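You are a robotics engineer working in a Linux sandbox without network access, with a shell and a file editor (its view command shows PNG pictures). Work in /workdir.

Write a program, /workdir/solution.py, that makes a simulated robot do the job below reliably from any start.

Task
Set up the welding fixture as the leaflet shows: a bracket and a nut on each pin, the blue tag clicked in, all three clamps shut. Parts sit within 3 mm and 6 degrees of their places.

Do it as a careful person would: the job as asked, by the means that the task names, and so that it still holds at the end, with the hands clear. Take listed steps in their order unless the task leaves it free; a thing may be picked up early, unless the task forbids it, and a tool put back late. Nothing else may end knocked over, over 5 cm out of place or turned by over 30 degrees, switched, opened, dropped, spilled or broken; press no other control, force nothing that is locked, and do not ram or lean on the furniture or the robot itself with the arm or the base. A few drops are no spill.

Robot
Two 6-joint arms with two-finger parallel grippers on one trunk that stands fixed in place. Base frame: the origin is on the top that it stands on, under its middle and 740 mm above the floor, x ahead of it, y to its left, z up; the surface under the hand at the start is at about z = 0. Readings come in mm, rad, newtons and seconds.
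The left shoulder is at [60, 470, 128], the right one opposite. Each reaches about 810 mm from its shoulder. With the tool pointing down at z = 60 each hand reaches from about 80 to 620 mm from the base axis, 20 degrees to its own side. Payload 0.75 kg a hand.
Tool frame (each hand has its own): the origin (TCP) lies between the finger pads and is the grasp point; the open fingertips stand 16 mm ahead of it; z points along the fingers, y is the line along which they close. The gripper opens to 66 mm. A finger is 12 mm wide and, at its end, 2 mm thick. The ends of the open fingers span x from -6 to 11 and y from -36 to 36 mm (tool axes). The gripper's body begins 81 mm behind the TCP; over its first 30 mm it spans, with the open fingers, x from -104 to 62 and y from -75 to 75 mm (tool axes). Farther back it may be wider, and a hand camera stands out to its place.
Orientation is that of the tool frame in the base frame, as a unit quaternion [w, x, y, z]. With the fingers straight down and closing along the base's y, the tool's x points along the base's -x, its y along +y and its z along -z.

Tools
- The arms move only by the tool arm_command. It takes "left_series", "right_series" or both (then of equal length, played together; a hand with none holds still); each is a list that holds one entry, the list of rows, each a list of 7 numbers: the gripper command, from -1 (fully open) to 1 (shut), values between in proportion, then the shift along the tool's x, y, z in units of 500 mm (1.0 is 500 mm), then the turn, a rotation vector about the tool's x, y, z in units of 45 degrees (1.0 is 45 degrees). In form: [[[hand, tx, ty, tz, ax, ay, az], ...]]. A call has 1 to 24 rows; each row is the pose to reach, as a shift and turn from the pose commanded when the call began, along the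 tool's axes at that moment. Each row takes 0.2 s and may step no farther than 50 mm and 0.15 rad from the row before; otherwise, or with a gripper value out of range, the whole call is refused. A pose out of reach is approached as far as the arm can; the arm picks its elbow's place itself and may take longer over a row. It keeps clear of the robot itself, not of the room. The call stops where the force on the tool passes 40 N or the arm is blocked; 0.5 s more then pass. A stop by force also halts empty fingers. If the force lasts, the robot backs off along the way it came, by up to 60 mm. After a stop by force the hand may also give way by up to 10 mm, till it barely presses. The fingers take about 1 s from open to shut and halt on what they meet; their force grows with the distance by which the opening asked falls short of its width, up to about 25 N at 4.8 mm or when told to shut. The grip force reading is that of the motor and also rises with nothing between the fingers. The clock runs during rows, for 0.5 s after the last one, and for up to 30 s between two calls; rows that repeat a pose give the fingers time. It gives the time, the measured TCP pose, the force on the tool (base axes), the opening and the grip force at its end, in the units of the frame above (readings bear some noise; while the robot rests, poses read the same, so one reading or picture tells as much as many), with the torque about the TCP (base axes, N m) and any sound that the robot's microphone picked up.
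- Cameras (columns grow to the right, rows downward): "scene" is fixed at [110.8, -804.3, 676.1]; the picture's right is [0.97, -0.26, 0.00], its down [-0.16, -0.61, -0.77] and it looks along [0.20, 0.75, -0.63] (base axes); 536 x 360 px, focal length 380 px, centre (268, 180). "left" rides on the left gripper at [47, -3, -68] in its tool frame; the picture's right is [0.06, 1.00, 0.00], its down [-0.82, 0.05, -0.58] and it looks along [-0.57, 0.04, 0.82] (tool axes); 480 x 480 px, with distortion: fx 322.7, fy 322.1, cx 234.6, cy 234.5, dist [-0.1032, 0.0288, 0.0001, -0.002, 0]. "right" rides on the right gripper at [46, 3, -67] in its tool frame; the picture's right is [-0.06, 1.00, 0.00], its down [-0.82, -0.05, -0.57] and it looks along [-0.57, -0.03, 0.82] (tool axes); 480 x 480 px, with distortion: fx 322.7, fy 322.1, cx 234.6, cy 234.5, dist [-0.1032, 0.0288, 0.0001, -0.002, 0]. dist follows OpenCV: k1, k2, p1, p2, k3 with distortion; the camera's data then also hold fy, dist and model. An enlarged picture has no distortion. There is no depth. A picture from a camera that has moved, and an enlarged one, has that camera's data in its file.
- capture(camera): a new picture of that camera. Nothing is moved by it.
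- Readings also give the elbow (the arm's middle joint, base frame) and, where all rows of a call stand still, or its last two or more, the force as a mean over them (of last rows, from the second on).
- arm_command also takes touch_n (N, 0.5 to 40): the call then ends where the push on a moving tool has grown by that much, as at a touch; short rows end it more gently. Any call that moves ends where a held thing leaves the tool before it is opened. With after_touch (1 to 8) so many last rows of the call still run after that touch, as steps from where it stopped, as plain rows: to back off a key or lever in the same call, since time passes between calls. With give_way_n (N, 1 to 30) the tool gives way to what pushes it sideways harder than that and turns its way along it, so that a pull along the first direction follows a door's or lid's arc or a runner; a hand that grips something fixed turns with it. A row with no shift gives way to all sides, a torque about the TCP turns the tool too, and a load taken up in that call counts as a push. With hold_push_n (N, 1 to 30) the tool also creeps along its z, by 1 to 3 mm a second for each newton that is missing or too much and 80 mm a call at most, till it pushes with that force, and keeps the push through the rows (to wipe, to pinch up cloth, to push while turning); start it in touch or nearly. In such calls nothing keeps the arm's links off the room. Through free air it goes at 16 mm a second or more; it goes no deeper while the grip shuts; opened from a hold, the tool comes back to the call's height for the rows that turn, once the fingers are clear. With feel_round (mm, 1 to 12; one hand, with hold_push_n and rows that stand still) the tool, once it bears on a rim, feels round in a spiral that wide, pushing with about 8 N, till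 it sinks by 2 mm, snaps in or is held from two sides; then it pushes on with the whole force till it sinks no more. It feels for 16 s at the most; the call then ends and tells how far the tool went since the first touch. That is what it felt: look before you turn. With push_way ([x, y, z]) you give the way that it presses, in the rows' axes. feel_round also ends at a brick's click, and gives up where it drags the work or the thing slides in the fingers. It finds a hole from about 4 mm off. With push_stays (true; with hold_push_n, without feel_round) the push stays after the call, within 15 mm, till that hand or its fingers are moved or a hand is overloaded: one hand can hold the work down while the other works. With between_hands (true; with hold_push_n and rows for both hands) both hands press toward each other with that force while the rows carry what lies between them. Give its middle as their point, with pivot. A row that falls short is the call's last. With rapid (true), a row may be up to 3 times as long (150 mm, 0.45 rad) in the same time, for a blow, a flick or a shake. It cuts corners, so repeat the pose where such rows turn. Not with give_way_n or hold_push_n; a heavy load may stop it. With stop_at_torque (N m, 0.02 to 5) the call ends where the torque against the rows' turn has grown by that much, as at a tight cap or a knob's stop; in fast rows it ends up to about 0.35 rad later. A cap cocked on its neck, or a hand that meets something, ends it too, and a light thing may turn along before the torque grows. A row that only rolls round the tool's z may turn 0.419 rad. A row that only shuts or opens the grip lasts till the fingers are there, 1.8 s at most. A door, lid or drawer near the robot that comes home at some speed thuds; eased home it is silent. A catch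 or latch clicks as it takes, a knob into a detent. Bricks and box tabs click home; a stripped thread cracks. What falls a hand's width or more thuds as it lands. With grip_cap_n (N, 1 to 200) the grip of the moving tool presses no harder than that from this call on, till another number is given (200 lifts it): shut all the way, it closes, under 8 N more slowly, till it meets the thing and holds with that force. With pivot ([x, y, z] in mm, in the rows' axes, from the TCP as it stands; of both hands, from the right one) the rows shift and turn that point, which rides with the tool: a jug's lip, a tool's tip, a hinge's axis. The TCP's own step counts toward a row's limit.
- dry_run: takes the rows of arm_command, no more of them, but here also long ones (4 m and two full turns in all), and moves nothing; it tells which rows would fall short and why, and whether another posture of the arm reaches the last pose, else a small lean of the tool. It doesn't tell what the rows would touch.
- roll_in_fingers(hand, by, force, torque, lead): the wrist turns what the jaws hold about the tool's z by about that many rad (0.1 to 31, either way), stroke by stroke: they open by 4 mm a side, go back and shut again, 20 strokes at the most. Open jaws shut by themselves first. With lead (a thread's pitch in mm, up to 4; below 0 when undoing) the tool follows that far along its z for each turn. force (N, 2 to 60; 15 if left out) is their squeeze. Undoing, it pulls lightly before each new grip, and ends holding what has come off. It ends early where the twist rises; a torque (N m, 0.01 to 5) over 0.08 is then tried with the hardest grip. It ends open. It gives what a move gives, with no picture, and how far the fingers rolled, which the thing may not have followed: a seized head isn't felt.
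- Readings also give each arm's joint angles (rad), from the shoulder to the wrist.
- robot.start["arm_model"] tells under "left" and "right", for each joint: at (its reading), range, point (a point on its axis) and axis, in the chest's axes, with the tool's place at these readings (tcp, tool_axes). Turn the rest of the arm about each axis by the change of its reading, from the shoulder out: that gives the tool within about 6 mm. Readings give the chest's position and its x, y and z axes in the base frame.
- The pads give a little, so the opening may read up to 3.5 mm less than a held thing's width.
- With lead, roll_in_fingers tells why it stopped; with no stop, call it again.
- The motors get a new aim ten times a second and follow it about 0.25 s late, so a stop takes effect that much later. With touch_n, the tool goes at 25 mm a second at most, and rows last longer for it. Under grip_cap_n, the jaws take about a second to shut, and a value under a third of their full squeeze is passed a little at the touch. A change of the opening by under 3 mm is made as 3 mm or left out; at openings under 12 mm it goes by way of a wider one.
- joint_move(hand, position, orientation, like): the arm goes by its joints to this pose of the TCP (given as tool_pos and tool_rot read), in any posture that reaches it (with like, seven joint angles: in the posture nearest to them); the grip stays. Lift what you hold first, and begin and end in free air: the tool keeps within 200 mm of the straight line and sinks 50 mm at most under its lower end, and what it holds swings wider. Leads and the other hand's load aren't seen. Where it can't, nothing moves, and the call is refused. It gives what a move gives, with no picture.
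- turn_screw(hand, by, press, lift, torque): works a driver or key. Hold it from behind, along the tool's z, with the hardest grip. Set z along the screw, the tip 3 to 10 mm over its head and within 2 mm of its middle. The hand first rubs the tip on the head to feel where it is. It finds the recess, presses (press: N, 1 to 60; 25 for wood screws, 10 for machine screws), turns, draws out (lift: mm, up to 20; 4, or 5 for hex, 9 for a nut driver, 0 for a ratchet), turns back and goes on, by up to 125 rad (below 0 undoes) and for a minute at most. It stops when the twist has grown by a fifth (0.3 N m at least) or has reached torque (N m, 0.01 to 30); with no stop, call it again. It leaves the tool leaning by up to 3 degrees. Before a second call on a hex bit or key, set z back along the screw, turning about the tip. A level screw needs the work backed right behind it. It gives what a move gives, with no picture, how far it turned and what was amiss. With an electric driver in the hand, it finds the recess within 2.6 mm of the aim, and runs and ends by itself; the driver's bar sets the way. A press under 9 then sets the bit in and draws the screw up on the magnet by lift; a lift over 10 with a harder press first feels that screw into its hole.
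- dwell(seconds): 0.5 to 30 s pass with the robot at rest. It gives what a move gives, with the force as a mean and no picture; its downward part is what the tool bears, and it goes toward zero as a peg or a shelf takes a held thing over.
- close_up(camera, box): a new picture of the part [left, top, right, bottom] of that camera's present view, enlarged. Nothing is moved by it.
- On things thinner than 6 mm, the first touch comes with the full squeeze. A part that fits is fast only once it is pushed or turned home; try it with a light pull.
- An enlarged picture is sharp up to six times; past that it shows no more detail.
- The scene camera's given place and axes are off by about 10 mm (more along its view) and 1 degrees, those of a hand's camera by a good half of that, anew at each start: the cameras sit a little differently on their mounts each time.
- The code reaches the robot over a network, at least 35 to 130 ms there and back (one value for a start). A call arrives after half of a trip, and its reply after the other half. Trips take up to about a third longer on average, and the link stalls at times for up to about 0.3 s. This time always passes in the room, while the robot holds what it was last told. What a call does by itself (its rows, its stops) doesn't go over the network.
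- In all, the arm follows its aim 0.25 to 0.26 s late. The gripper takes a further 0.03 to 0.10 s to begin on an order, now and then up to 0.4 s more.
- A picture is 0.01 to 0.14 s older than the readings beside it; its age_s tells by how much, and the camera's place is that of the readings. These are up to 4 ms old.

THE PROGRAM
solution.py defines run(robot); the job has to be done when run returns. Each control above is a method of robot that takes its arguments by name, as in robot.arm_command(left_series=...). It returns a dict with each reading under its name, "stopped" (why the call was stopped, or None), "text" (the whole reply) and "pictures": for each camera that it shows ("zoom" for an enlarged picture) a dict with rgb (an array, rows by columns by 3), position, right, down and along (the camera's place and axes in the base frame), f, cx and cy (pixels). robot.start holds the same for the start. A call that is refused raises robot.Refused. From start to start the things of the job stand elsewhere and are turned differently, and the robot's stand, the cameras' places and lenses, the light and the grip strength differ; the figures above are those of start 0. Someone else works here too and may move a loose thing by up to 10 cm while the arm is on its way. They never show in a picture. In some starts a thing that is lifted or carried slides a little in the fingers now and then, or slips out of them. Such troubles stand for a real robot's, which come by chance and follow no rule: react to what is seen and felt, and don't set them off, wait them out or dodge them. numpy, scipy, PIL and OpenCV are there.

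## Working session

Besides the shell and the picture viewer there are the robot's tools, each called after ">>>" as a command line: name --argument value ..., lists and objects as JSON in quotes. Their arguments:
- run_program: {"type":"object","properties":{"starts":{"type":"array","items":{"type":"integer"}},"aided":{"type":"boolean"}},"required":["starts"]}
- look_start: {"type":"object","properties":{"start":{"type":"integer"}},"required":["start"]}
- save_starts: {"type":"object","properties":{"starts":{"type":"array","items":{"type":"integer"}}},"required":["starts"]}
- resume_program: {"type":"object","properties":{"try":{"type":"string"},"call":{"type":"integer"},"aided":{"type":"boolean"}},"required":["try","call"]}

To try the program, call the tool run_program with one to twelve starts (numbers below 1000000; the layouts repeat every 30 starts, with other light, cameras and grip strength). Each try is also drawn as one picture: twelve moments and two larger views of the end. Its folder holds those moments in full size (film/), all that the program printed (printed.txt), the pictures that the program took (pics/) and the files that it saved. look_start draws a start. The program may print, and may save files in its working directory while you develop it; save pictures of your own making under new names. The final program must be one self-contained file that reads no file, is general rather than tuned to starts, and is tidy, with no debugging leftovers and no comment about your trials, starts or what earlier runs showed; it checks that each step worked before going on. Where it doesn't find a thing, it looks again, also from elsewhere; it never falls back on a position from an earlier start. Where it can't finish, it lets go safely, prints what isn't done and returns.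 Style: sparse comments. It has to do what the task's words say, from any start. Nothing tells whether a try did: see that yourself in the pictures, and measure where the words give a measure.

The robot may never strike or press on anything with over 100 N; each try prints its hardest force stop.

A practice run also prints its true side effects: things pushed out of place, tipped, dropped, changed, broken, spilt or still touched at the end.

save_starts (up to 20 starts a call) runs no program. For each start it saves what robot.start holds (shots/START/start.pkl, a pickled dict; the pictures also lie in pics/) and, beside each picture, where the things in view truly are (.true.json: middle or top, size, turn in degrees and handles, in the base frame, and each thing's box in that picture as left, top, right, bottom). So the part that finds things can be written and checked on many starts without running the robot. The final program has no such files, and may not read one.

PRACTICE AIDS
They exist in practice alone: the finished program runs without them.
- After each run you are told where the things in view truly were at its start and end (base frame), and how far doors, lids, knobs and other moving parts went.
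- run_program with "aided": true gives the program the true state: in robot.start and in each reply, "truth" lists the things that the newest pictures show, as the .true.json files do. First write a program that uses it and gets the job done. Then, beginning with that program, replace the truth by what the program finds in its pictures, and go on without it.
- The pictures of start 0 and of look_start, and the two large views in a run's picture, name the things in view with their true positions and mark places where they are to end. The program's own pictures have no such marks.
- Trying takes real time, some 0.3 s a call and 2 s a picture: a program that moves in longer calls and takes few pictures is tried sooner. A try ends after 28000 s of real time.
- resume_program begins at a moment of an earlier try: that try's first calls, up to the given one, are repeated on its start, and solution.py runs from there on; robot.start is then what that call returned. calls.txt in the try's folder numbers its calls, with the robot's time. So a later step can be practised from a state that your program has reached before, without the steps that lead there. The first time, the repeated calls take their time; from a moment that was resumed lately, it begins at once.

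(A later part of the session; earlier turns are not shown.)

```bash
cd /workdir; cat src/c_vision.py src/d_arm.py
```

```text
# ---------------------------------------------------------------- seeing

def camera_pose(picture):
    u, _, v = np.linalg.svd(np.array([picture["right"], picture["down"], picture["along"]]).T)
    pose = shift(*picture["position"])
    pose[:3, :3] = u @ v
    return pose


class Fit:
    """An edge fit: the pose, its information, how many edge points were in sight and the share that matched."""

    def __init__(self, pose, information=None, count=0, share=0.0):
        self.pose, self.information, self.count, self.share = pose, information, count, share


class View:
    """An undistorted picture of a hand's camera."""

    def __init__(self, picture, arm):
        self.arm = arm
        self.width = max(arm.width, arm.load.part.kind.width + 2 if arm.load else 0)
        self.q = inverse(inv(arm.shoulder) @ camera_pose(picture) @ inv(arm.given_mount))
        self.focal = np.array([picture["f"], picture.get("fy", picture["f"])])
        self.middle = np.array([picture["cx"], picture["cy"]])
        self.size = np.array(picture["rgb"].shape[1::-1])
        lens = np.r_[np.c_[np.diag(self.focal), self.middle], [[0, 0, 1]]]
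        maps = cv2.initUndistortRectifyMap(lens, np.array(picture.get("dist", np.zeros(5)), float), None, lens,
                                           tuple(self.size), cv2.CV_32FC1)
        self.rgb = cv2.remap(picture["rgb"], *maps, cv2.INTER_CUBIC, borderMode=cv2.BORDER_REPLICATE)
        self.place()

    def place(self):
        self.tool = self.arm.tool_at(self.q)
        self.camera = self.tool @ self.arm.mount
        self.eye = self.camera[:3, 3]
        self.fingers = [Thing(shape, self.tool @ shift(y=side * self.width / 2)) for side, shape in FINGERS.items()]

    def blurred(self, sigma):
        return cv2.GaussianBlur(self.rgb.astype(np.float32), (0, 0), sigma)

    def project(self, pose, points):
        local = apply(inv(self.camera) @ pose, points)
        return local[..., :2] / np.maximum(local[..., 2:], 1) * self.focal + self.middle

    def on_level(self, pixels, z):
        flat = (np.asarray(pixels) - self.middle) / self.focal
        rays = np.c_[flat, np.ones(len(flat))] @ self.camera[:3, :3].T
        return self.eye + rays * ((z - self.eye[2]) / np.minimum(rays[:, 2], -0.05))[:, None]

    def in_sight(self, points, others):
        pixels = self.project(np.eye(4), points)
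        seen = ((pixels > 4) & (pixels < self.size - 5)).all(1)
        for other in self.fingers + list(others):
            seen[seen] = ~other.hides(points[seen], self.eye, 0.7)
        return seen

    def edges(self, shape, pose, others):
        points, tangents = shape.edges(apply(inv(pose), self.eye))
        world = apply(pose, points)
        lifted = world + 1.2 * (self.eye - world) / norm(self.eye - world)[:, None]
        seen = self.in_sight(lifted, others) & ~Thing(shape, pose).hides(world, self.eye, -0.25)
        return points[seen], tangents[seen]

    def normals(self, pose, points, tangents):
        pixels = self.project(pose, points)
        along = self.project(pose, points + 0.1 * tangents) - pixels
        return pixels, along[:, ::-1] * (-1, 1) / (norm(along)[:, None] + 1e-9)

    def scale(self, shape, pose):
        """Pixels per mm at the thing."""
        return self.focal[0] / norm(apply(pose, shape.centre) - self.eye)

    def scan(self, shape, pose, others, reach, turn=0.0, axis=2):
        """Best match of the edges on a grid of turns about one of the shape's axes and shifts across it."""
        points, tangents = self.edges(shape, pose, others)
        if len(points) < 8:
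            return pose
        points, tangents = (column[::len(column) // 160 + 1] for column in (points, tangents))
        scale = self.scale(shape, pose)
        step = max(1 / scale, reach / 16, 0.3)
        image = self.blurred(step * scale)
        gradient = [cv2.Sobel(image, -1, dx, 1 - dx) * step * scale / 8 for dx in (1, 0)]
        steps = np.arange(-round(reach / step), round(reach / step) + 1) * step
        shifts = np.array(list(itertools.product(steps, steps))) @ np.delete(np.eye(3), axis, 0)
        turns = min(12, math.ceil(turn * shape.radius / step / 2))
        best = (-1, pose)
        for angle in np.linspace(-turn, turn, 2 * turns + 1) if turns else [0]:
            turned = pose @ shift(*shape.centre) @ (rx, ry, rz)[axis](angle) @ shift(*-shape.centre)
            normals = self.normals(turned, points, tangents)[1].astype(np.float32)
            pixels = self.project(turned, points + shifts[:, None]).astype(np.float32)
            across = norm(sum(cv2.remap(g, pixels, None, cv2.INTER_LINEAR) * normals[:, i, None]
                              for i, g in enumerate(gradient)))
            scores = (across / (across + 8)).mean(1) * (1 - 0.1 * (norm(shifts) / reach) ** 2)
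            scores *= 1 - 0.1 * (angle / (turn or 1)) ** 2
            if scores.max() > best[0]:
                best = (scores.max(), turned @ shift(*shifts[scores.argmax()]))
        return best[1]

    def fit(self, shape, pose, others, spread, reach=2.0, start=None, about=(0, 0, 0)):
        """Draws the shape's edges onto the picture's; spread tells how far it may shift and turn about a point."""
        prior, lever = pose, np.eye(6)
        lever[:3, 3:] = np.cross(about, np.eye(3))
        stiffness = lever.T @ np.diag(1 / np.array(spread, float) ** 2) @ lever
        image, scale = self.blurred(0.7), self.scale(shape, pose)
        tolerance = max(0.8, shape.slack * scale)
        pose = pose if start is None else start
        for span in np.geomspace(max(4, reach * scale), 2 * tolerance, 6):
            points, tangents = self.edges(shape, pose, others)
            if len(points) < 8:
                return Fit(pose)
            pixels, normals = self.normals(pose, points, tangents)
            offsets, found = nearest_edges(image, pixels, normals, span)
            targets = pixels + normals * offsets[:, None]
            doubt = tolerance ** 2 * max(1, len(points) / 30)
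            for _ in range(3):
                relative = inv(self.camera) @ pose
                local = apply(relative, points)
                misses = ((self.project(pose, points) - targets) * normals).sum(1)
                pull = normals * self.focal / local[:, 2:]
                pull = np.c_[pull, -(pull * local[:, :2]).sum(1) / local[:, 2]] @ relative[:3, :3]
                slopes = np.c_[pull, np.cross(points, pull)]
                weights = found / (1 + (3 * misses / span) ** 2)
                information = slopes.T @ (slopes * weights[:, None])
                error = slopes.T @ (weights * misses) + doubt * stiffness @ to_vector(inv(prior) @ pose)
                pose = pose @ from_vector(-np.linalg.solve(information + doubt * stiffness, error))
        return Fit(pose, information, len(points), float((found & (abs(misses) < tolerance)).mean()))

    def colours(self):
        """Masks of what is not the table's teal, by the colour names of the parts."""
        r, g, b = cv2.split(self.blurred(1.0))
        teal = (g - r) / (g + r + 12)
        table = (teal > 0.1) & (teal < 0.45) & (b < 1.45 * g) & (g > 30)
        level, light = (np.median(teal[table]), np.median(g[table])) if table.sum() > 2000 else (0.25, 80)
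        plain = teal < 0.45 * level
        return {"any": plain, "white": plain & (g > light) & (r < 1.5 * b),
                "blue": (b > 1.45 * g + 4) & (b > 1.8 * r),
                "copper": (r > 1.7 * b + 6) & (r > 1.25 * g) & (g > 1.15 * b),
                "red": (r > 2.3 * g) & (r > 2 * b) & (r > 50) & (g < 1.3 * b)}

    def open_table(self, others, level=0.0):
        """Mask of the pixels whose sight reaches the level past the fingers and the given things."""
        u, v = np.meshgrid(np.arange(0, self.size[0], 4) + 1.5, np.arange(0, self.size[1], 4) + 1.5)
        points = self.on_level(np.c_[u.ravel(), v.ravel()], level + 1)
        seen = norm(points - self.eye) < 2.2 * (self.eye[2] - level)
        for other in self.fingers + list(others):
            seen[seen] = ~other.hides(points[seen], self.eye, 2.0 if other in self.fingers else 3.0)
        return cv2.resize(seen.reshape(u.shape).astype(np.uint8), tuple(self.size), interpolation=cv2.INTER_NEAREST) > 0

    def outline(self, shape, pose, size, corner=0.0, zoom=1.0):
        mask = np.zeros((size, size), np.uint8)
        for piece in shape.pieces:
            pixels = np.clip((self.project(pose, piece) - corner) * zoom, -2000, 2000)
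            cv2.fillConvexPoly(mask, cv2.convexHull(np.round(pixels * 8).astype(np.int32)), 1, shift=3)
        return mask

    def evidence(self, kind, seen):
        """For each pixel, how well it suits the inside and the surroundings of a thing of this kind."""
        own, other = self.colours[kind.colour], self.colours["any"]
        inside = np.select([own, other], [1, 0.3], -1)
        outside = 1 - 2 * (own if kind.colour in ("blue", "copper") else other)
        return np.float32(inside * seen), np.float32(outside * seen)

    def detect(self, kinds, others, level=0.0):
        """Score, kind and pose of each thing that rests on the level."""
        seen, found = self.open_table(others, level), []
        scale, claimed = self.focal[0] / (self.eye[2] - level), np.zeros(seen.shape, np.uint8)
        for colour in ("blue", "copper", "any"):
            group = [kind for kind in kinds if kind.colour.replace("white", "any") == colour]
            for _ in range(8 if group else 0):
                size = max(3, round(0.5 * scale * min(kind.width for kind in group)))
                dense = cv2.blur(np.float32(self.colours[colour] & seen & (claimed == 0)), (size, size))
                if dense.max() < 0.7:
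                    break
                blobs = cv2.connectedComponents(np.uint8(dense > dense.max() - 0.1))[1]
                blob = blobs == blobs.flat[dense.argmax()]
                pixels = np.argwhere(blob)[:, ::-1]
                seed = pixels[norm(pixels - pixels.mean(0)).argmin()]
                score, kind, pose = max((self.explain(kind, rest, seed, level, seen)
                                         for kind in group for rest in kind.rests), key=lambda entry: entry[0])
                if score > 0.3:
                    found.append((score, kind, pose))
                    blob = self.outline(kind.shape, pose, len(seen))
                    cv2.circle(blob, seed.tolist(), size, 1, -1)
                claimed |= cv2.dilate(np.uint8(blob), np.ones((size + 2, size + 2)))
        return found

    def explain(self, kind, rest, pixel, level, seen):
        """The best match of a kind, lying in the given way, with the blob at the pixel."""
        evidence, centre = self.evidence(kind, seen), apply(rest, kind.shape.centre)
        upright = rest[2, 2] > 0.9
        period = kind.period if upright else 2 * math.pi
        at = self.on_level([pixel], level + centre[2])[0]
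        pose = shift(*at - centre) @ rest
        for turns, slack in ((np.arange(0, period + 0.01, 0.2), 0.7 * kind.shape.radius),
                             (np.linspace(-0.15, 0.15, 7) if period else [0], 6)):
            at = apply(pose, kind.shape.centre)
            score, pose = self.match(kind.shape, [shift(*at) @ rz(a) @ shift(*-at) @ pose for a in turns], evidence, slack)
        body = self.outline(kind.shape, pose, len(seen))
        rim = 2 * math.ceil(7 * self.focal[0] / norm(self.eye - at)) + 1
        share = seen[cv2.dilate(body, np.ones((rim, rim))) > 0].sum() / max(cv2.dilate(body, np.ones((rim, rim))).sum(), 1)
        return score / (0.4 + 0.6 * share) - 0.02 * (not upright), kind, pose

    def match(self, shape, poses, evidence, slack):
        """The pose, shifted by up to slack, whose outline is filled with the colour and has none around it."""
        centre = apply(poses[0], shape.centre)
        middle = self.project(np.eye(4), centre)
        scale = self.focal[0] / max(apply(inv(self.camera), centre)[2], 40)
        zoom = min(1.0, 36 / (shape.radius * scale))
        half, slide, rim = (math.ceil(length * scale * zoom) for length in (1.35 * shape.radius + 8, slack, 7))
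        cut = np.c_[np.eye(2) * zoom, half + slide - middle * zoom]
        images = [cv2.warpAffine(image, cut, (2 * (half + slide) + 1,) * 2) for image in evidence]
        best = (-9, poses[0])
        for pose in poses:
            body = self.outline(shape, pose, 2 * half + 1, middle - half / zoom, zoom)
            around = cv2.dilate(body, cv2.getStructuringElement(cv2.MORPH_ELLIPSE, (2 * rim + 1,) * 2)) - body
            scores = sum(cv2.matchTemplate(image, np.float32(mask), cv2.TM_CCORR) / max(int(mask.sum()), 1)
                         for image, mask in zip(images, (body, around))) / 2
            _, score, _, place = cv2.minMaxLoc(scores)
            if score > best[0]:
                pixel = middle + (np.array(place) - slide) / zoom
                best = (score, shift(*self.on_level([pixel], centre[2])[0] - centre) @ pose)
        return best

    def locate(self, thing, others, reach, turn=0.12):
        """Fits a thing that rests near its pose."""
        kind, pose = thing.kind, thing.pose
        upright = pose[2, 2] > 0.9
        if upright:
            pose = self.scan(kind.shape, pose, others, reach, turn if kind.period else 0)
        spread = (5, 5, 0.4, 0.003, 0.003, 0.1 if kind.period else 1e-4) if upright else (3, 3, 3, 0.1, 0.1, 0.02)
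        return self.fit(kind.shape, pose, others, spread)

    def filled(self, kind, pose, others):
        """The share of a thing's surface in sight that has its colour."""
        points = apply(pose, kind.shape.centre + 0.85 * (kind.cloud - kind.shape.centre))
        lifted = points + 4 * (self.eye - points) / norm(self.eye - points)[:, None]
        u, v = np.round(self.project(np.eye(4), points[self.in_sight(lifted, others)])).astype(int).T
        return self.colours[kind.colour][v, u].sum() / max(len(u), 5)


def nearest_edges(image, pixels, normals, reach):
    """Offset along each normal to the strongest near edge, and whether there is one."""
    steps = np.arange(-reach - 1, reach + 1.01, 0.5)
    across = pixels[:, None] + steps[:, None] * normals[:, None]
    along = (normals[:, ::-1] * (-1, 1))[:, None]
    profiles = sum(cv2.remap(image, (across + k * along).astype(np.float32), None, cv2.INTER_LINEAR,
                             borderMode=cv2.BORDER_REPLICATE) for k in (-1, 0, 1)) / 3
    slopes = norm(np.gradient(profiles, steps, axis=1)) / math.sqrt(3)
    before, here, after = slopes[:, :-2], slopes[:, 1:-1], slopes[:, 2:]
    peaks = np.where((here >= before) & (here > after), here, 0)
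    best = np.arange(len(pixels)), np.argmax(peaks * np.exp(-(steps[1:-1] / reach) ** 2), axis=1)
    bend = np.minimum(before[best] - 2 * here[best] + after[best], -1e-6)
    offsets = steps[1:-1][best[1]] + np.clip(0.25 * (before[best] - after[best]) / bend, -0.5, 0.5)
    return offsets, peaks[best] > 1.5 + 0.006 * profiles.mean((1, 2))


def find_plate(views):
    """Rough pose of the plate: a rectangle that is not table, with three red handles behind it."""
    cell = 4
    grid = np.stack(np.meshgrid(np.arange(-100, 750, cell), np.arange(-450, 450, cell), indexing="ij"), -1)
    solid, handles = np.zeros((2, *grid.shape[:2]), np.float32)
    for view in views:
        colours, seen = view.colours, view.open_table([])
        for image, z, total in ((colours["any"] * 2 - 1, TOP, solid), (colours["red"], PIVOT_Z, handles)):
            pixels = view.project(shift(z=z), np.dstack([grid, np.zeros(grid.shape[:2])])).astype(np.float32)
            total += cv2.remap((image * seen).astype(np.float32), pixels, None, cv2.INTER_LINEAR)
    solid, handles = np.clip(solid, -1, 1), cv2.dilate(np.clip(handles, 0, 1), np.ones((5, 5)))
    window = np.stack(np.meshgrid(*[np.arange(-65, 66) * cell] * 2, indexing="ij"), -1)
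    found = []
    for yaw in np.radians(np.arange(-40, 41, 2)):
        x, y = np.moveaxis(window @ rz(yaw)[:2, :2], -1, 0)
        out = np.maximum(abs(x - 35) - 120, abs(y) - 160)
        body = np.select([out < -30, out < 0, (out < 25) & (x < 150)], [0.4, 1, -1])
        grips = (abs(x - PIVOT_X - 50) < 28) & (abs((y + 50) % 100 - 50) < 8) & (abs(y) < 120)
        scores = sum(cv2.filter2D(image, -1, (weight * mask / abs(mask).sum()).astype(np.float32), borderType=0)
                     for image, mask, weight in ((solid, body, 1), (handles, grips, 0.3)))
        found.append((scores.max(), yaw, *grid.reshape(-1, 2)[scores.argmax()]))
    _, yaw, x, y = max(found)
    return shift(x, y) @ rz(yaw)




def find_leaflet(views, others):
    """Pose of the leaflet that leans behind the plate: light inside its border and not beyond it."""
    slope = np.array([191, 0, 263]) / 325
    up, across = np.arange(10, 200, 20), np.arange(-200, 201, 20)
    border = [[a * slope + (0, side * (210 + out), 2) for a in up for side in (-1, 1)]
              + [(0, y, 2) - out * slope * (1, 1, out < 0) for y in across] for out in (-5, 5)]
    shifts = np.array(list(itertools.product(np.arange(190, 310, 4), np.arange(-180, 181, 5), [0])))
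    lights = [cv2.blur(np.float32((view.colours["white"] * 2 - 1) * view.open_table(others)), (5, 5)) for view in views]
    found = []
    for yaw in np.radians(np.arange(-9, 9.1, 1.5)):
        scores = 0
        for view, light in zip(views, lights):
            for points, sign in zip(border, (1, -1)):
                pixels = view.project(np.eye(4), apply(rz(yaw), points) + shifts[:, None])
                scores += sign * cv2.remap(light, np.float32(pixels), None, cv2.INTER_LINEAR).sum(1)
        found.append((scores.max(), yaw, *shifts[scores.argmax()]))
    _, yaw, x, y, _ = max(found)
    return shift(x, y) @ rz(yaw)
# ---------------------------------------------------------------- one arm

WIDEST = 66.0
# The soft joints trail their command: by sag and friction per N m of load, and by friction without load.
SAG = np.array([0, 3.0, 1.9, 0, 0, 0]) / 1000
LOAD_FRICTION = np.array([0, 2.0, 1.1, 0, 0, 0]) / 1000
FRICTION = np.array([2.0, 2.5, 2.5, 2.5, 3.5, 3.0]) / 1000
# Calibration: joint offsets, the camera's seat on its mount, the shoulder's place.
CALIBRATION_SPREAD = np.array([0.1, 0.02, 0.02, 0.04, 0.04, 0.04, 6, 6, 6, 0.01, 0.01, 0.01, 30, 30, 3])


class Arm:
    """Joint values are the motors' readings; poses are true ones, through the calibration."""

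    def __init__(self, robot, side):
        self.robot, self.side = robot, side
        self.sign = 1 if side == "left" else -1
        self.joint_signs = np.array([-1, 1, 1, -1, 1, -1]) if side == "left" else np.ones(6)
        self.shoulder = shift(60, 470 * self.sign, 128)
        self.heard = []
        self.note(robot.start)
        self.lens = robot.start["pictures"][side]
        self.given_mount = inv(self.shoulder @ forward(self.q)) @ camera_pose(self.lens)
        self.base_frame, self.sightings = np.eye(4), []
        self.set_calibration(np.zeros(15))
        self.opening, self.aim = WIDEST, self.q
        self.lean, self.bias = np.zeros(6), np.zeros(6)
        self.command = self.shoulder @ forward(self.q)
        self.load, self.berth = None, None
        self.synced = False

    def note(self, reply):
        self.reply, self.width = reply, reply[self.side + "_gripper_width"]
        self.force = np.array(reply.get(self.side + "_mean force", reply[self.side + "_wrist_force"]))
        self.heard += [line for line in reply["text"].splitlines() if line.startswith("heard")]
        q = np.delete(reply[self.side + "_joint angles"], 2) * self.joint_signs
        pose = forward(q)
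        pose[:3, 3] = reply[self.side + "_tool_pos"] - self.shoulder[:3, 3]
        finer = inverse(pose)
        self.q = finer if finer is not None and abs(finer - q).max() < 0.01 else q

    def set_calibration(self, values):
        self.calibration, self.offsets = values, values[:6]
        self.mount = from_vector(values[6:12]) @ self.given_mount
        self.root = shift(*values[12:]) @ self.base_frame @ self.shoulder

    def calibrate(self):
        """Fits the calibration to all sightings of the plate; returns how many agree with it."""
        def misses(values):
            self.set_calibration(values)
            return np.array([weight @ to_vector(camera @ inv(self.tool_at(q) @ self.mount))
                             for q, camera, weight in self.sightings])

        values = self.calibration
        for turn in range(8):
            miss = misses(values)
            slopes = np.stack([(misses(values + step) - miss) / 1e-4 for step in np.eye(15) * 1e-4], -1)
            squares = (miss ** 2).sum(1)
            weights = 1 / (1 + squares / max(15, 2 * np.median(squares))) ** 2 if turn > 2 else np.ones(len(miss))
            normal = np.einsum("nij,n,nik->jk", slopes, weights, slopes) + np.diag(CALIBRATION_SPREAD ** -2)
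            values = values - np.linalg.solve(
                normal, np.einsum("nij,n,ni->j", slopes, weights, miss) + values / CALIBRATION_SPREAD ** 2)
        return int(((misses(values) ** 2).sum(1) < 40).sum())

    def sight_plate(self, view, fit):
        scatter = np.linalg.inv(fit.information + 1e-6 * np.eye(6)) * 0.3 + np.diag([0.25] * 3 + [0.001] * 3) ** 2
        self.sightings.append((view.q, inv(fit.pose) @ view.camera, np.linalg.cholesky(np.linalg.inv(scatter)).T))

    def tool_at(self, q):
        return self.root @ forward(q + self.offsets)

    @property
    def tool(self):
        return self.tool_at(self.q)

    def solve(self, pose, slack=0.0):
        q = inverse(inv(self.root) @ pose)
        if q is None:
            return None
        q -= self.offsets
        return q if ((q > LOWEST - slack) & (q < HIGHEST + slack / 3)).all() else None

    def look(self, points=None, margin=0.0):
        """A picture, enlarged to the points and a margin round them if they are given."""
        if points is not None:
            local = apply(inv(self.tool @ self.mount), points)
            depth, lens = np.maximum(local[:, 2:], 20), self.lens
            flat = np.clip(np.r_[(local[:, :2] - margin) / depth, (local[:, :2] + margin) / depth], -0.9, 0.9)
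            flat *= 1 + lens["dist"][0] * (flat ** 2).sum(1, keepdims=True)
            size = len(lens["rgb"])
            pixels = np.clip(flat * lens["f"] + (lens["cx"], lens["cy"]), 0, size)
            side = max(size // 5, int(np.ptp(pixels, axis=0).max()))
            if side < 0.8 * size:
                left, top = np.clip((pixels.min(0) + pixels.max(0) - side) / 2, 0, size - side).astype(int).tolist()
                reply = self.robot.close_up(camera=self.side, box=[left, top, left + side, top + side])
                return View(reply["pictures"]["zoom"], self)
        return View(self.robot.capture(camera=self.side)["pictures"][self.side], self)

    def sync(self):
        """Makes the commanded pose known again after a stop; the hand must be in free air."""
        if not self.synced:
            x, y, z, w = Rotation.from_matrix(self.command[:3, :3]).as_quat()
            self.note(self.robot.joint_move(hand=self.side, position=self.command[:3, 3].tolist(),
                                            orientation=[w, x, y, z], like=self.reply[self.side + "_joint angles"]))
            self.synced = True

    def commands(self, path):
        for q in path:
            self.lean = np.clip(self.lean + (q - self.aim) / 0.002, -1, 1)
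            self.aim = q
            load = weight_torques(q)
            yield self.shoulder @ forward(q + self.bias - SAG * load + self.lean * (FRICTION + LOAD_FRICTION * abs(load)))

    def send(self, poses, **options):
        """Plays commanded poses as rows; returns why the arm stopped, if it did."""
        steps, last = [], self.command
        for pose in poses:
            move = to_vector(inv(last) @ pose)
            count = max(1, math.ceil(max(norm(move[:3]) / 48, norm(move[3:]) / 0.145)))
            steps += [last @ from_vector(move * (i + 1) / count) for i in range(count)]
            last = pose
        while steps:
            chunk, steps = steps[:24], steps[24:]
            rows = [[1 - 2 * self.opening / WIDEST,
                     *(to_vector(inv(self.command) @ pose) / np.repeat([500, math.pi / 4], 3)).tolist()] for pose in chunk]
            self.note(self.robot.arm_command(**{self.side + "_series": [rows]}, **options))
            self.command = chunk[-1]
            if self.reply["stopped"]:
                self.command, self.aim, self.synced = self.shoulder @ forward(self.q), self.q, False
                return self.reply["stopped"]
        return None

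    def follow(self, path, hold=2, **options):
        return self.send(list(self.commands(list(path) + [path[-1]] * hold)), **options)

    def line(self, goals, step):
        """Joint values along straight lines from the present aim through the goals."""
        path = []
        for start, goal in zip([self.tool_at(self.aim), *goals], goals):
            move = to_vector(inv(start) @ goal)
            count = max(1, math.ceil(max(norm(move[:3]) / step, norm(move[3:]) / 0.06)))
            path += [self.solve(start @ from_vector(move * (i + 1) / count), slack=0.12) for i in range(count)]
        if any(q is None for q in path):
            raise Failed("a pose is out of reach")
        return path

    def slide(self, *goals, step=8.0, hold=2, **options):
        stop = self.follow(self.line(goals, step), hold, **options)
        if stop:
            raise Failed(stop)

    def learn(self, gain=1.0):
        """Takes what the arm falls short of its aim into the next commands."""
        self.bias = np.clip(self.bias + gain * (self.aim - self.q), -0.03, 0.03)

    def land(self, near, goal, tolerance):
        """Comes to the goal from a pose near it, again while it ends too far off; tells whether it got there."""
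        for attempt in range(4):
            if attempt:
                self.learn(0.6)
            self.slide(near, *[near] * bool(attempt), goal, step=4, hold=3, touch_n=15)
            miss = norm(self.tool[:3, 3] - goal[:3, 3])
            if miss < tolerance or miss > 7:
                break
        return miss < 2 * tolerance

    def grip(self, opening):
        self.opening = float(np.clip(opening, 0, WIDEST))
        self.send([self.command] * 2)

    def body(self, q, opening):
        """Points on the hand and the forearm, and the room that each needs."""
        frames = links(q + self.offsets)
        hand = np.concatenate([BODY_CLOUD] + [cloud + (0, side * opening / 2, 0) for side, cloud in FINGER_CLOUDS.items()])
        forearm = apply(self.root @ frames[1], np.outer(np.linspace(0, FOREARM, 11), (1, 0, 0)))
        return (np.r_[apply(self.tool_at(q), hand), forearm],
                np.r_[np.clip((8 - hand[:, 2]) / 20, 0, 4), np.full(len(forearm), 40)])

    def gaps(self, q, opening, things):
        """Spare room between the arm and the table, its own upper arm and each thing."""
        points, needed = self.body(q, opening)
        elbow = apply(self.root @ links(q + self.offsets)[0], ELBOW) - self.root[:3, 3]
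        hand = points[:-11] - self.root[:3, 3]
        own = norm(hand - np.clip(hand @ elbow / UPPER_ARM ** 2, 0, 1)[:, None] * elbow).min() - 55
        return np.array([(points[:, 2] - needed).min(), own] + [thing.gap(points, needed) for thing in things])
```

```bash
cd /workdir; cat src/e_cell.py src/f_search.py
```

```text
# ---------------------------------------------------------------- the work cell

def reach_cost(q):
    """Grows as the arm nears its full stretch or a joint's end."""
    return (np.clip(1 - np.minimum(q - LOWEST, HIGHEST - q) / 0.3, 0, 1) ** 2).sum()


class Cell:
    """Both arms, what stands around them, and the ways between."""

    def __init__(self, robot):
        self.arms = [Arm(robot, "right"), Arm(robot, "left")]
        self.fixed, self.loose, self.levers = [], [], []
        self.plate = Thing(PLATE, np.eye(4))
        self.active = None
        self.chance = np.random.default_rng(0)

    def things(self, *without):
        held = [arm.load.part for arm in self.arms if arm.load]
        return [thing for thing in self.fixed + self.loose if thing not in without and thing not in held]

    def room(self, arm, q, things):
        least = arm.gaps(q, max(arm.opening, arm.width), things).min()
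        if arm.load:
            points = apply(arm.tool_at(q) @ arm.load.seat, arm.load.part.kind.cloud)
            least = min([least, points[:, 2].min()] + [thing.gap(points) for thing in things])
        return least

    def sweep(self, arm, corners):
        """Joint values, one for each row, along straight legs in joint space."""
        dense = np.concatenate([np.linspace(a, b, 13)[1:] for a, b in zip(corners, corners[1:])])
        dense = np.r_[[corners[0]], dense]
        poses = [forward(q) for q in dense]
        moves = np.array([to_vector(inv(a) @ b) for a, b in zip(poses, poses[1:])])
        stride = 22 if arm.load else 32
        along = np.r_[0, np.cumsum(np.maximum(norm(moves[:, :3]) / stride, norm(moves[:, 3:]) / 0.125) + 1e-6)]
        steps = np.full(math.ceil(along[-1]) + 2, 1.0)
        steps[[0, -2, -1]] = 0.5, 0.6, 0.3
        at = np.cumsum(steps) / steps.sum() * along[-1]
        return np.array([np.interp(at, along, column) for column in dense.T]).T

    def route(self, arm, goal):
        """A free way to the goal: straight if it can be, else up and over, else by a detour."""
        things, start = self.things() + [Thing(CLUTTER, np.eye(4))], arm.aim
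        ends = [(arm.tool_at(q)[:3, 3], self.room(arm, q, things)) for q in (start, goal)]

        def free(corners, wanted):
            path = self.sweep(arm, corners)
            path = np.r_[path, (path + np.r_[corners[:1], path[:-1]]) / 2]
            for q in self.chance.permutation(path):
                at = arm.tool_at(q)[:3, 3]
                if self.room(arm, q, things) < min([wanted] + [room - 2 + norm(at - end) / 8 for end, room in ends]):
                    return False
            return True

        def raised(q, height):
            pose = arm.tool_at(q)
            pose[2, 3] = max(pose[2, 3], height)
            toward = arm.root[:2, 3] - pose[:2, 3]
            found = (arm.solve(shift(*toward / norm(toward) * back) @ pose) for back in range(0, 200, 20))
            return next((q for q in found if q is not None), q)

        for height in (0, 110, 140, 180, 220, 260):
            corners = [start, raised(start, height), raised(goal, height), goal]
            if free(corners, 18):
                return self.sweep(arm, corners)
        return self.sweep(arm, self.detour(start, goal, free))

    def detour(self, start, goal, free):
        """Grows trees of free joint values from both ends until they meet."""
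        trees, weights = [[[start]], [[goal]]], np.array([1, 1, 0.7, 0.5, 0.5, 0.25])
        for turn in range(1200):
            own, other, wanted = trees[turn % 2], trees[1 - turn % 2], 15 if turn < 400 else 8
            aim = own[self.chance.integers(len(own))][-1] + self.chance.normal(size=6) * self.chance.uniform(0.02, 0.3) / weights
            aim = np.clip(aim, LOWEST, HIGHEST)
            branch = min(own, key=lambda branch: norm((branch[-1] - aim) * weights))
            if free([branch[-1], aim], wanted):
                own.append(branch + [aim])
                nearest = min(other, key=lambda branch: norm((branch[-1] - aim) * weights))
                if free([aim, nearest[-1]], wanted):
                    corners = (own[-1] + nearest[::-1])[::-1 if turn % 2 else 1]
                    for i in range(len(corners) - 2, 0, -1):
                        if free([corners[i - 1], corners[i + 1]], wanted):
                            del corners[i]
                    return corners
        raise Failed("no free way")

    def travel(self, arm, goal):
        if self.active not in (None, arm):
            self.park(self.active)
        self.active = arm
        path = self.route(arm, goal)
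        arm.bias *= 0.5
        stop = arm.follow(path)
        if stop:
            raise Failed(stop)
        arm.sync()

    def park(self, arm):
        self.travel(arm, inverse(shift(210, -20 * arm.sign, 150) @ pointing_down()))
        self.active = None

    def viewpoint(self, arm, point, distance, turn, roll=0.0):
        """Joint values from which the camera has the point a little above the middle of its picture."""
        pose = turn @ rx(roll)
        pose[:3, 3] = point - apply(pose, arm.mount[:3, 3] + distance * np.array([-0.42, 0, 0.91]))
        return arm.solve(pose)

    def look_at(self, arm, point, distance, side=None, without=()):
        """Takes a picture of the point from as steep a free place as the arm reaches, if wanted from one side."""
        things, options = self.things(*without), []
        for yaw, pitch in itertools.product(np.arange(24) * math.pi / 12, (-0.45, -0.3, -0.15, 0, 0.15, 0.3)):
            q = self.viewpoint(arm, point, distance, pointing_down(yaw, pitch))
            if q is not None:
                cost = 4 * (pitch + 0.45) ** 2 + reach_cost(q) + 0.1 * abs(q - arm.aim).max()
                if side is not None:
                    cost = 4 * pitch ** 2 + reach_cost(q) - math.cos(yaw - side)
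                options.append((cost, q))
        for _, q in sorted(options, key=lambda option: option[0]):
            eye = (arm.tool_at(q) @ arm.mount)[:3, 3]
            if (self.room(arm, q, self.things() + [Thing(MAST_ZONE, self.mast.pose)]) >= 15
                    and not any(thing.hides([point], eye)[0] for thing in things)):
                self.travel(arm, q)
                return arm.look()
        return None

    def find_fixture(self):
        """Finds the plate, and by looking at it calibrates both arms."""
        for arm in self.arms[::-1]:
            arm.sync()
            self.park(arm)
        for pitch in (-0.1, 0.2):
            views = []
            for arm in self.arms:
                for x, y, yaw in ((250, 200, 0.5), (240, 130, 1.1)):
                    self.travel(arm, arm.solve(shift(x, y * arm.sign, 300) @ pointing_down(-yaw * arm.sign, pitch)))
                    views.append(arm.look())
            self.set_base(inv(find_plate(views)))
            if all(self.calibrate(arm) for arm in self.arms[::-1]):
                return
            for arm in self.arms:
                arm.base_frame, arm.sightings, self.fixed = np.eye(4), [], []
                arm.set_calibration(np.zeros(15))
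        raise Failed("the fixture was not found")

    def set_base(self, base):
        self.levers = [Thing(LEVER, shift(PIVOT_X, y, PIVOT_Z)) for y in STATIONS]
        self.leaflet = Thing(LEAFLET, shift(PIVOT_X + 115))
        self.mast, self.feet = Thing(MAST, base), []
        for arm in self.arms:
            arm.base_frame = base
            arm.set_calibration(arm.calibration)
            self.feet.append(Thing(ARM_FOOT, shift(*arm.root[:2, 3])))
        self.fixed = ([self.plate, self.leaflet, self.mast] + self.feet + self.levers
                      + [Thing(CLAMP_FOOT, shift(PIVOT_X, y)) for y in STATIONS])

    def calibrate(self, arm):
        agreed, seen_from = 0, []
        for _ in range(24):
            options = []
            for _ in range(2000):
                x, y, distance, yaw, pitch, roll = self.chance.uniform(
                    (-30, -100, 170, -math.pi, -0.45, -0.25), (50, 100, 330, math.pi, 0.4, 0.25))
                if agreed < 2:
                    x, y, distance, pitch = 20, y / 3, distance / 4 + 260, pitch / 2
                q = self.viewpoint(arm, np.array([x, y, TOP]), distance, pointing_down(yaw, pitch), roll)
                if q is not None and arm.tool_at(q)[2, 3] > (200 if agreed < 2 else 120) and reach_cost(q) < 0.5:
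                    options.append(q)
                if len(options) == 25:
                    break
            options.sort(key=lambda q: -min([norm((q - p) * (2, 2, 1.5, 1.5, 1.5, 0.6)) for p in seen_from] or [0]))
            q = next((q for q in options if self.room(arm, q, self.things()) >= ROOMY
                      and self.room(arm, q, [Thing(t.shape, shift(z=30) @ t.pose) for t in self.fixed]) >= ROOMY), None)
            if q is None:
                continue
            seen_from.append(q)
            self.travel(arm, q)
            view, others = arm.look(), self.things(self.plate)
            pose = view.scan(PLATE, np.eye(4), others, *((48, 0.12) if agreed < 3 else (16, 0.04)))
            fit = view.fit(PLATE, pose, others, [40] * 3 + [0.2] * 3, reach=8)
            if fit.count > 80 and fit.share > 0.7:
                arm.sight_plate(view, fit)
                agreed = arm.calibrate()
            if agreed >= 11:
                break
        self.feet[self.arms.index(arm)].pose = shift(*arm.root[:2, 3])
        self.mast.pose = shift(*np.mean([foot.pose[:2, 3] for foot in self.feet], 0))
        return agreed >= 7




# ---------------------------------------------------------------- finding the parts

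COUNTS = {"tag": 1, "electrode": 3, "block": 3, "bracket": 3, "holder": 1}


class Bench(Cell):
    """The cell with the loose parts on its table."""

    def parts(self, name):
        return [thing for thing in self.loose if thing.kind.name == name]

    def missing(self):
        return [KINDS[name] for name, count in COUNTS.items() if len(self.parts(name)) < count]

    def view_of(self, point, distance, side=None, without=()):
        for arm in sorted(self.arms, key=lambda arm: norm(arm.root[:2, 3] - point[:2]) - 100 * (arm is self.active)):
            view = self.look_at(arm, np.array(point, float), distance, side, without)
            if view:
                return view
        return None

    def survey(self):
        views = [self.look_at(arm, np.array([230, 140 * arm.sign, 30.0]), 340, without=[self.leaflet])
                 or self.look_at(arm, np.array([150, 200 * arm.sign, 80.0]), 300, without=[self.leaflet])
                 for arm in sorted(self.arms, key=lambda arm: arm is not self.active)]
        views = [view for view in views if view]
        self.leaflet.pose = find_leaflet(views, self.things(self.leaflet))
        self.search(views=views)
        self.stock(self.parts("holder")[0])

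    def notice(self, view):
        """Takes in the missing things that the view shows; returns the places of doubtful ones."""
        doubtful = []
        for score, kind, pose in sorted(view.detect(self.missing(), self.things()), key=lambda entry: -entry[0]):
            thing = Thing(kind.shape, pose, kind)
            fit = view.locate(thing, self.things(), 8) if score > 0.55 else Fit(pose)
            centre = apply(fit.pose, kind.shape.centre)
            if any(other.gap([centre]) < 5 for other in self.things()) or kind not in self.missing():
                continue
            if fit.share > 0.45 and score + fit.share > 1.25:
                thing.pose = fit.pose
                self.loose.append(thing)
            elif score > 0.45 or kind.colour in ("blue", "copper"):
                doubtful.append(centre)
        return doubtful

    def search(self, near=None, views=()):
        """Looks at the least known part of the table, again and again, until nothing is missing."""
        grid = np.array(list(itertools.product(range(-420, 520, 30), range(-780, 781, 30), [1.0])))
        span = np.min([norm(grid[:, :2] - arm.root[:2, 3]) for arm in self.arms], 0)
        grid = grid[(span > 115) & (span < 640) & (grid[:, 0] > self.mast.pose[0, 3] - 80)]
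        grid = grid[[all(thing.gap([point]) > 0 for thing in self.fixed) for point in grid]]
        between = norm(grid[:, None] - grid)
        likely = np.exp(-(norm((grid - self.mast.pose[:3, 3] - (280, 0, 0)) / (330, 560, 1)) ** 4))
        wanted = likely if near is None else 0.02 * likely + np.exp(-(norm(grid - near) / 120) ** 2)
        doubts, views = np.ones(len(grid)), list(views)
        for turn in range(45):
            if not self.missing():
                return
            if not views:
                hand = self.active.tool[:3, 3] if self.active else np.zeros(3)
                gain = (between < 150) @ wanted / (1 + norm(grid - hand) / 700)
                weights = wanted * (between[gain.argmax()] < 150)
                target = weights @ grid / weights.sum() + (0, 0, TOP + 2)
                wanted *= 1 - 0.7 * np.exp(-(norm(grid - target) / 110) ** 2)
                side = self.chance.uniform(-math.pi, math.pi) if turn > 12 else None
                views = [self.view_of(target, 330 if turn % 4 < 3 else 270, side)]
            view = views.pop()
            if view is None:
                continue
            doubtful = self.notice(view)
            seen = view.in_sight(grid, self.things()) & (norm(grid - view.eye) < 1.45 * view.eye[2])
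            u, v = view.project(np.eye(4), grid[seen]).astype(int).T
            strange = np.uint8((view.colours["any"] | view.colours["blue"]) & view.open_table(self.things()))
            strange = cv2.dilate(cv2.erode(strange, np.ones((7, 7))), np.ones((45, 45)))
            wanted[seen] *= np.where(strange[v, u], 0.6, 0.02)
            wanted[[any(thing.gap([point]) < 8 for thing in self.loose) for point in grid]] = 0
            for point in doubtful:
                nearest = norm(grid - point).argmin()
                wanted[nearest] += 12 * doubts[nearest] * likely[nearest]
                doubts[between[nearest] < 70] *= 0.1
        raise Failed("not found: " + ", ".join(kind.name for kind in self.missing()))

    def stock(self, holder):
        """Finds which row of the holder has the pins and which the nuts."""
        for side in (None, math.pi / 2, -math.pi / 2, 0):
            view = self.view_of(holder.pose[:3, 3] + (0, 0, 30), 230, side)
            if view is None:
                continue
            holder.pose = view.locate(holder, self.things(holder), 8).pose
            guesses = []
            for turn in (0, math.pi):
                stock = [Thing(kind.shape, holder.pose @ rz(turn) @ shift(x, y, z) @ rz(math.pi / 2), kind)
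                         for kind, x, z in ((KINDS["pin"], 18, 4), (KINDS["nut"], -18, HOLDER_TOP)) for y in HOLDER_ROW]
                guesses.append((np.mean([view.locate(part, self.things(), 2).share for part in stock]), stock))
            (worse, _), (better, stock) = sorted(guesses, key=lambda guess: guess[0])
            print("stock", round(worse, 2), round(better, 2))
            if better > worse + 0.15:
                for part in stock:
                    part.depth = HOLDER_TOP + 6 - part.pose[2, 3]
                holder.stock = stock
                self.loose += stock
                return
        raise Failed("the pins and nuts were not found")
```

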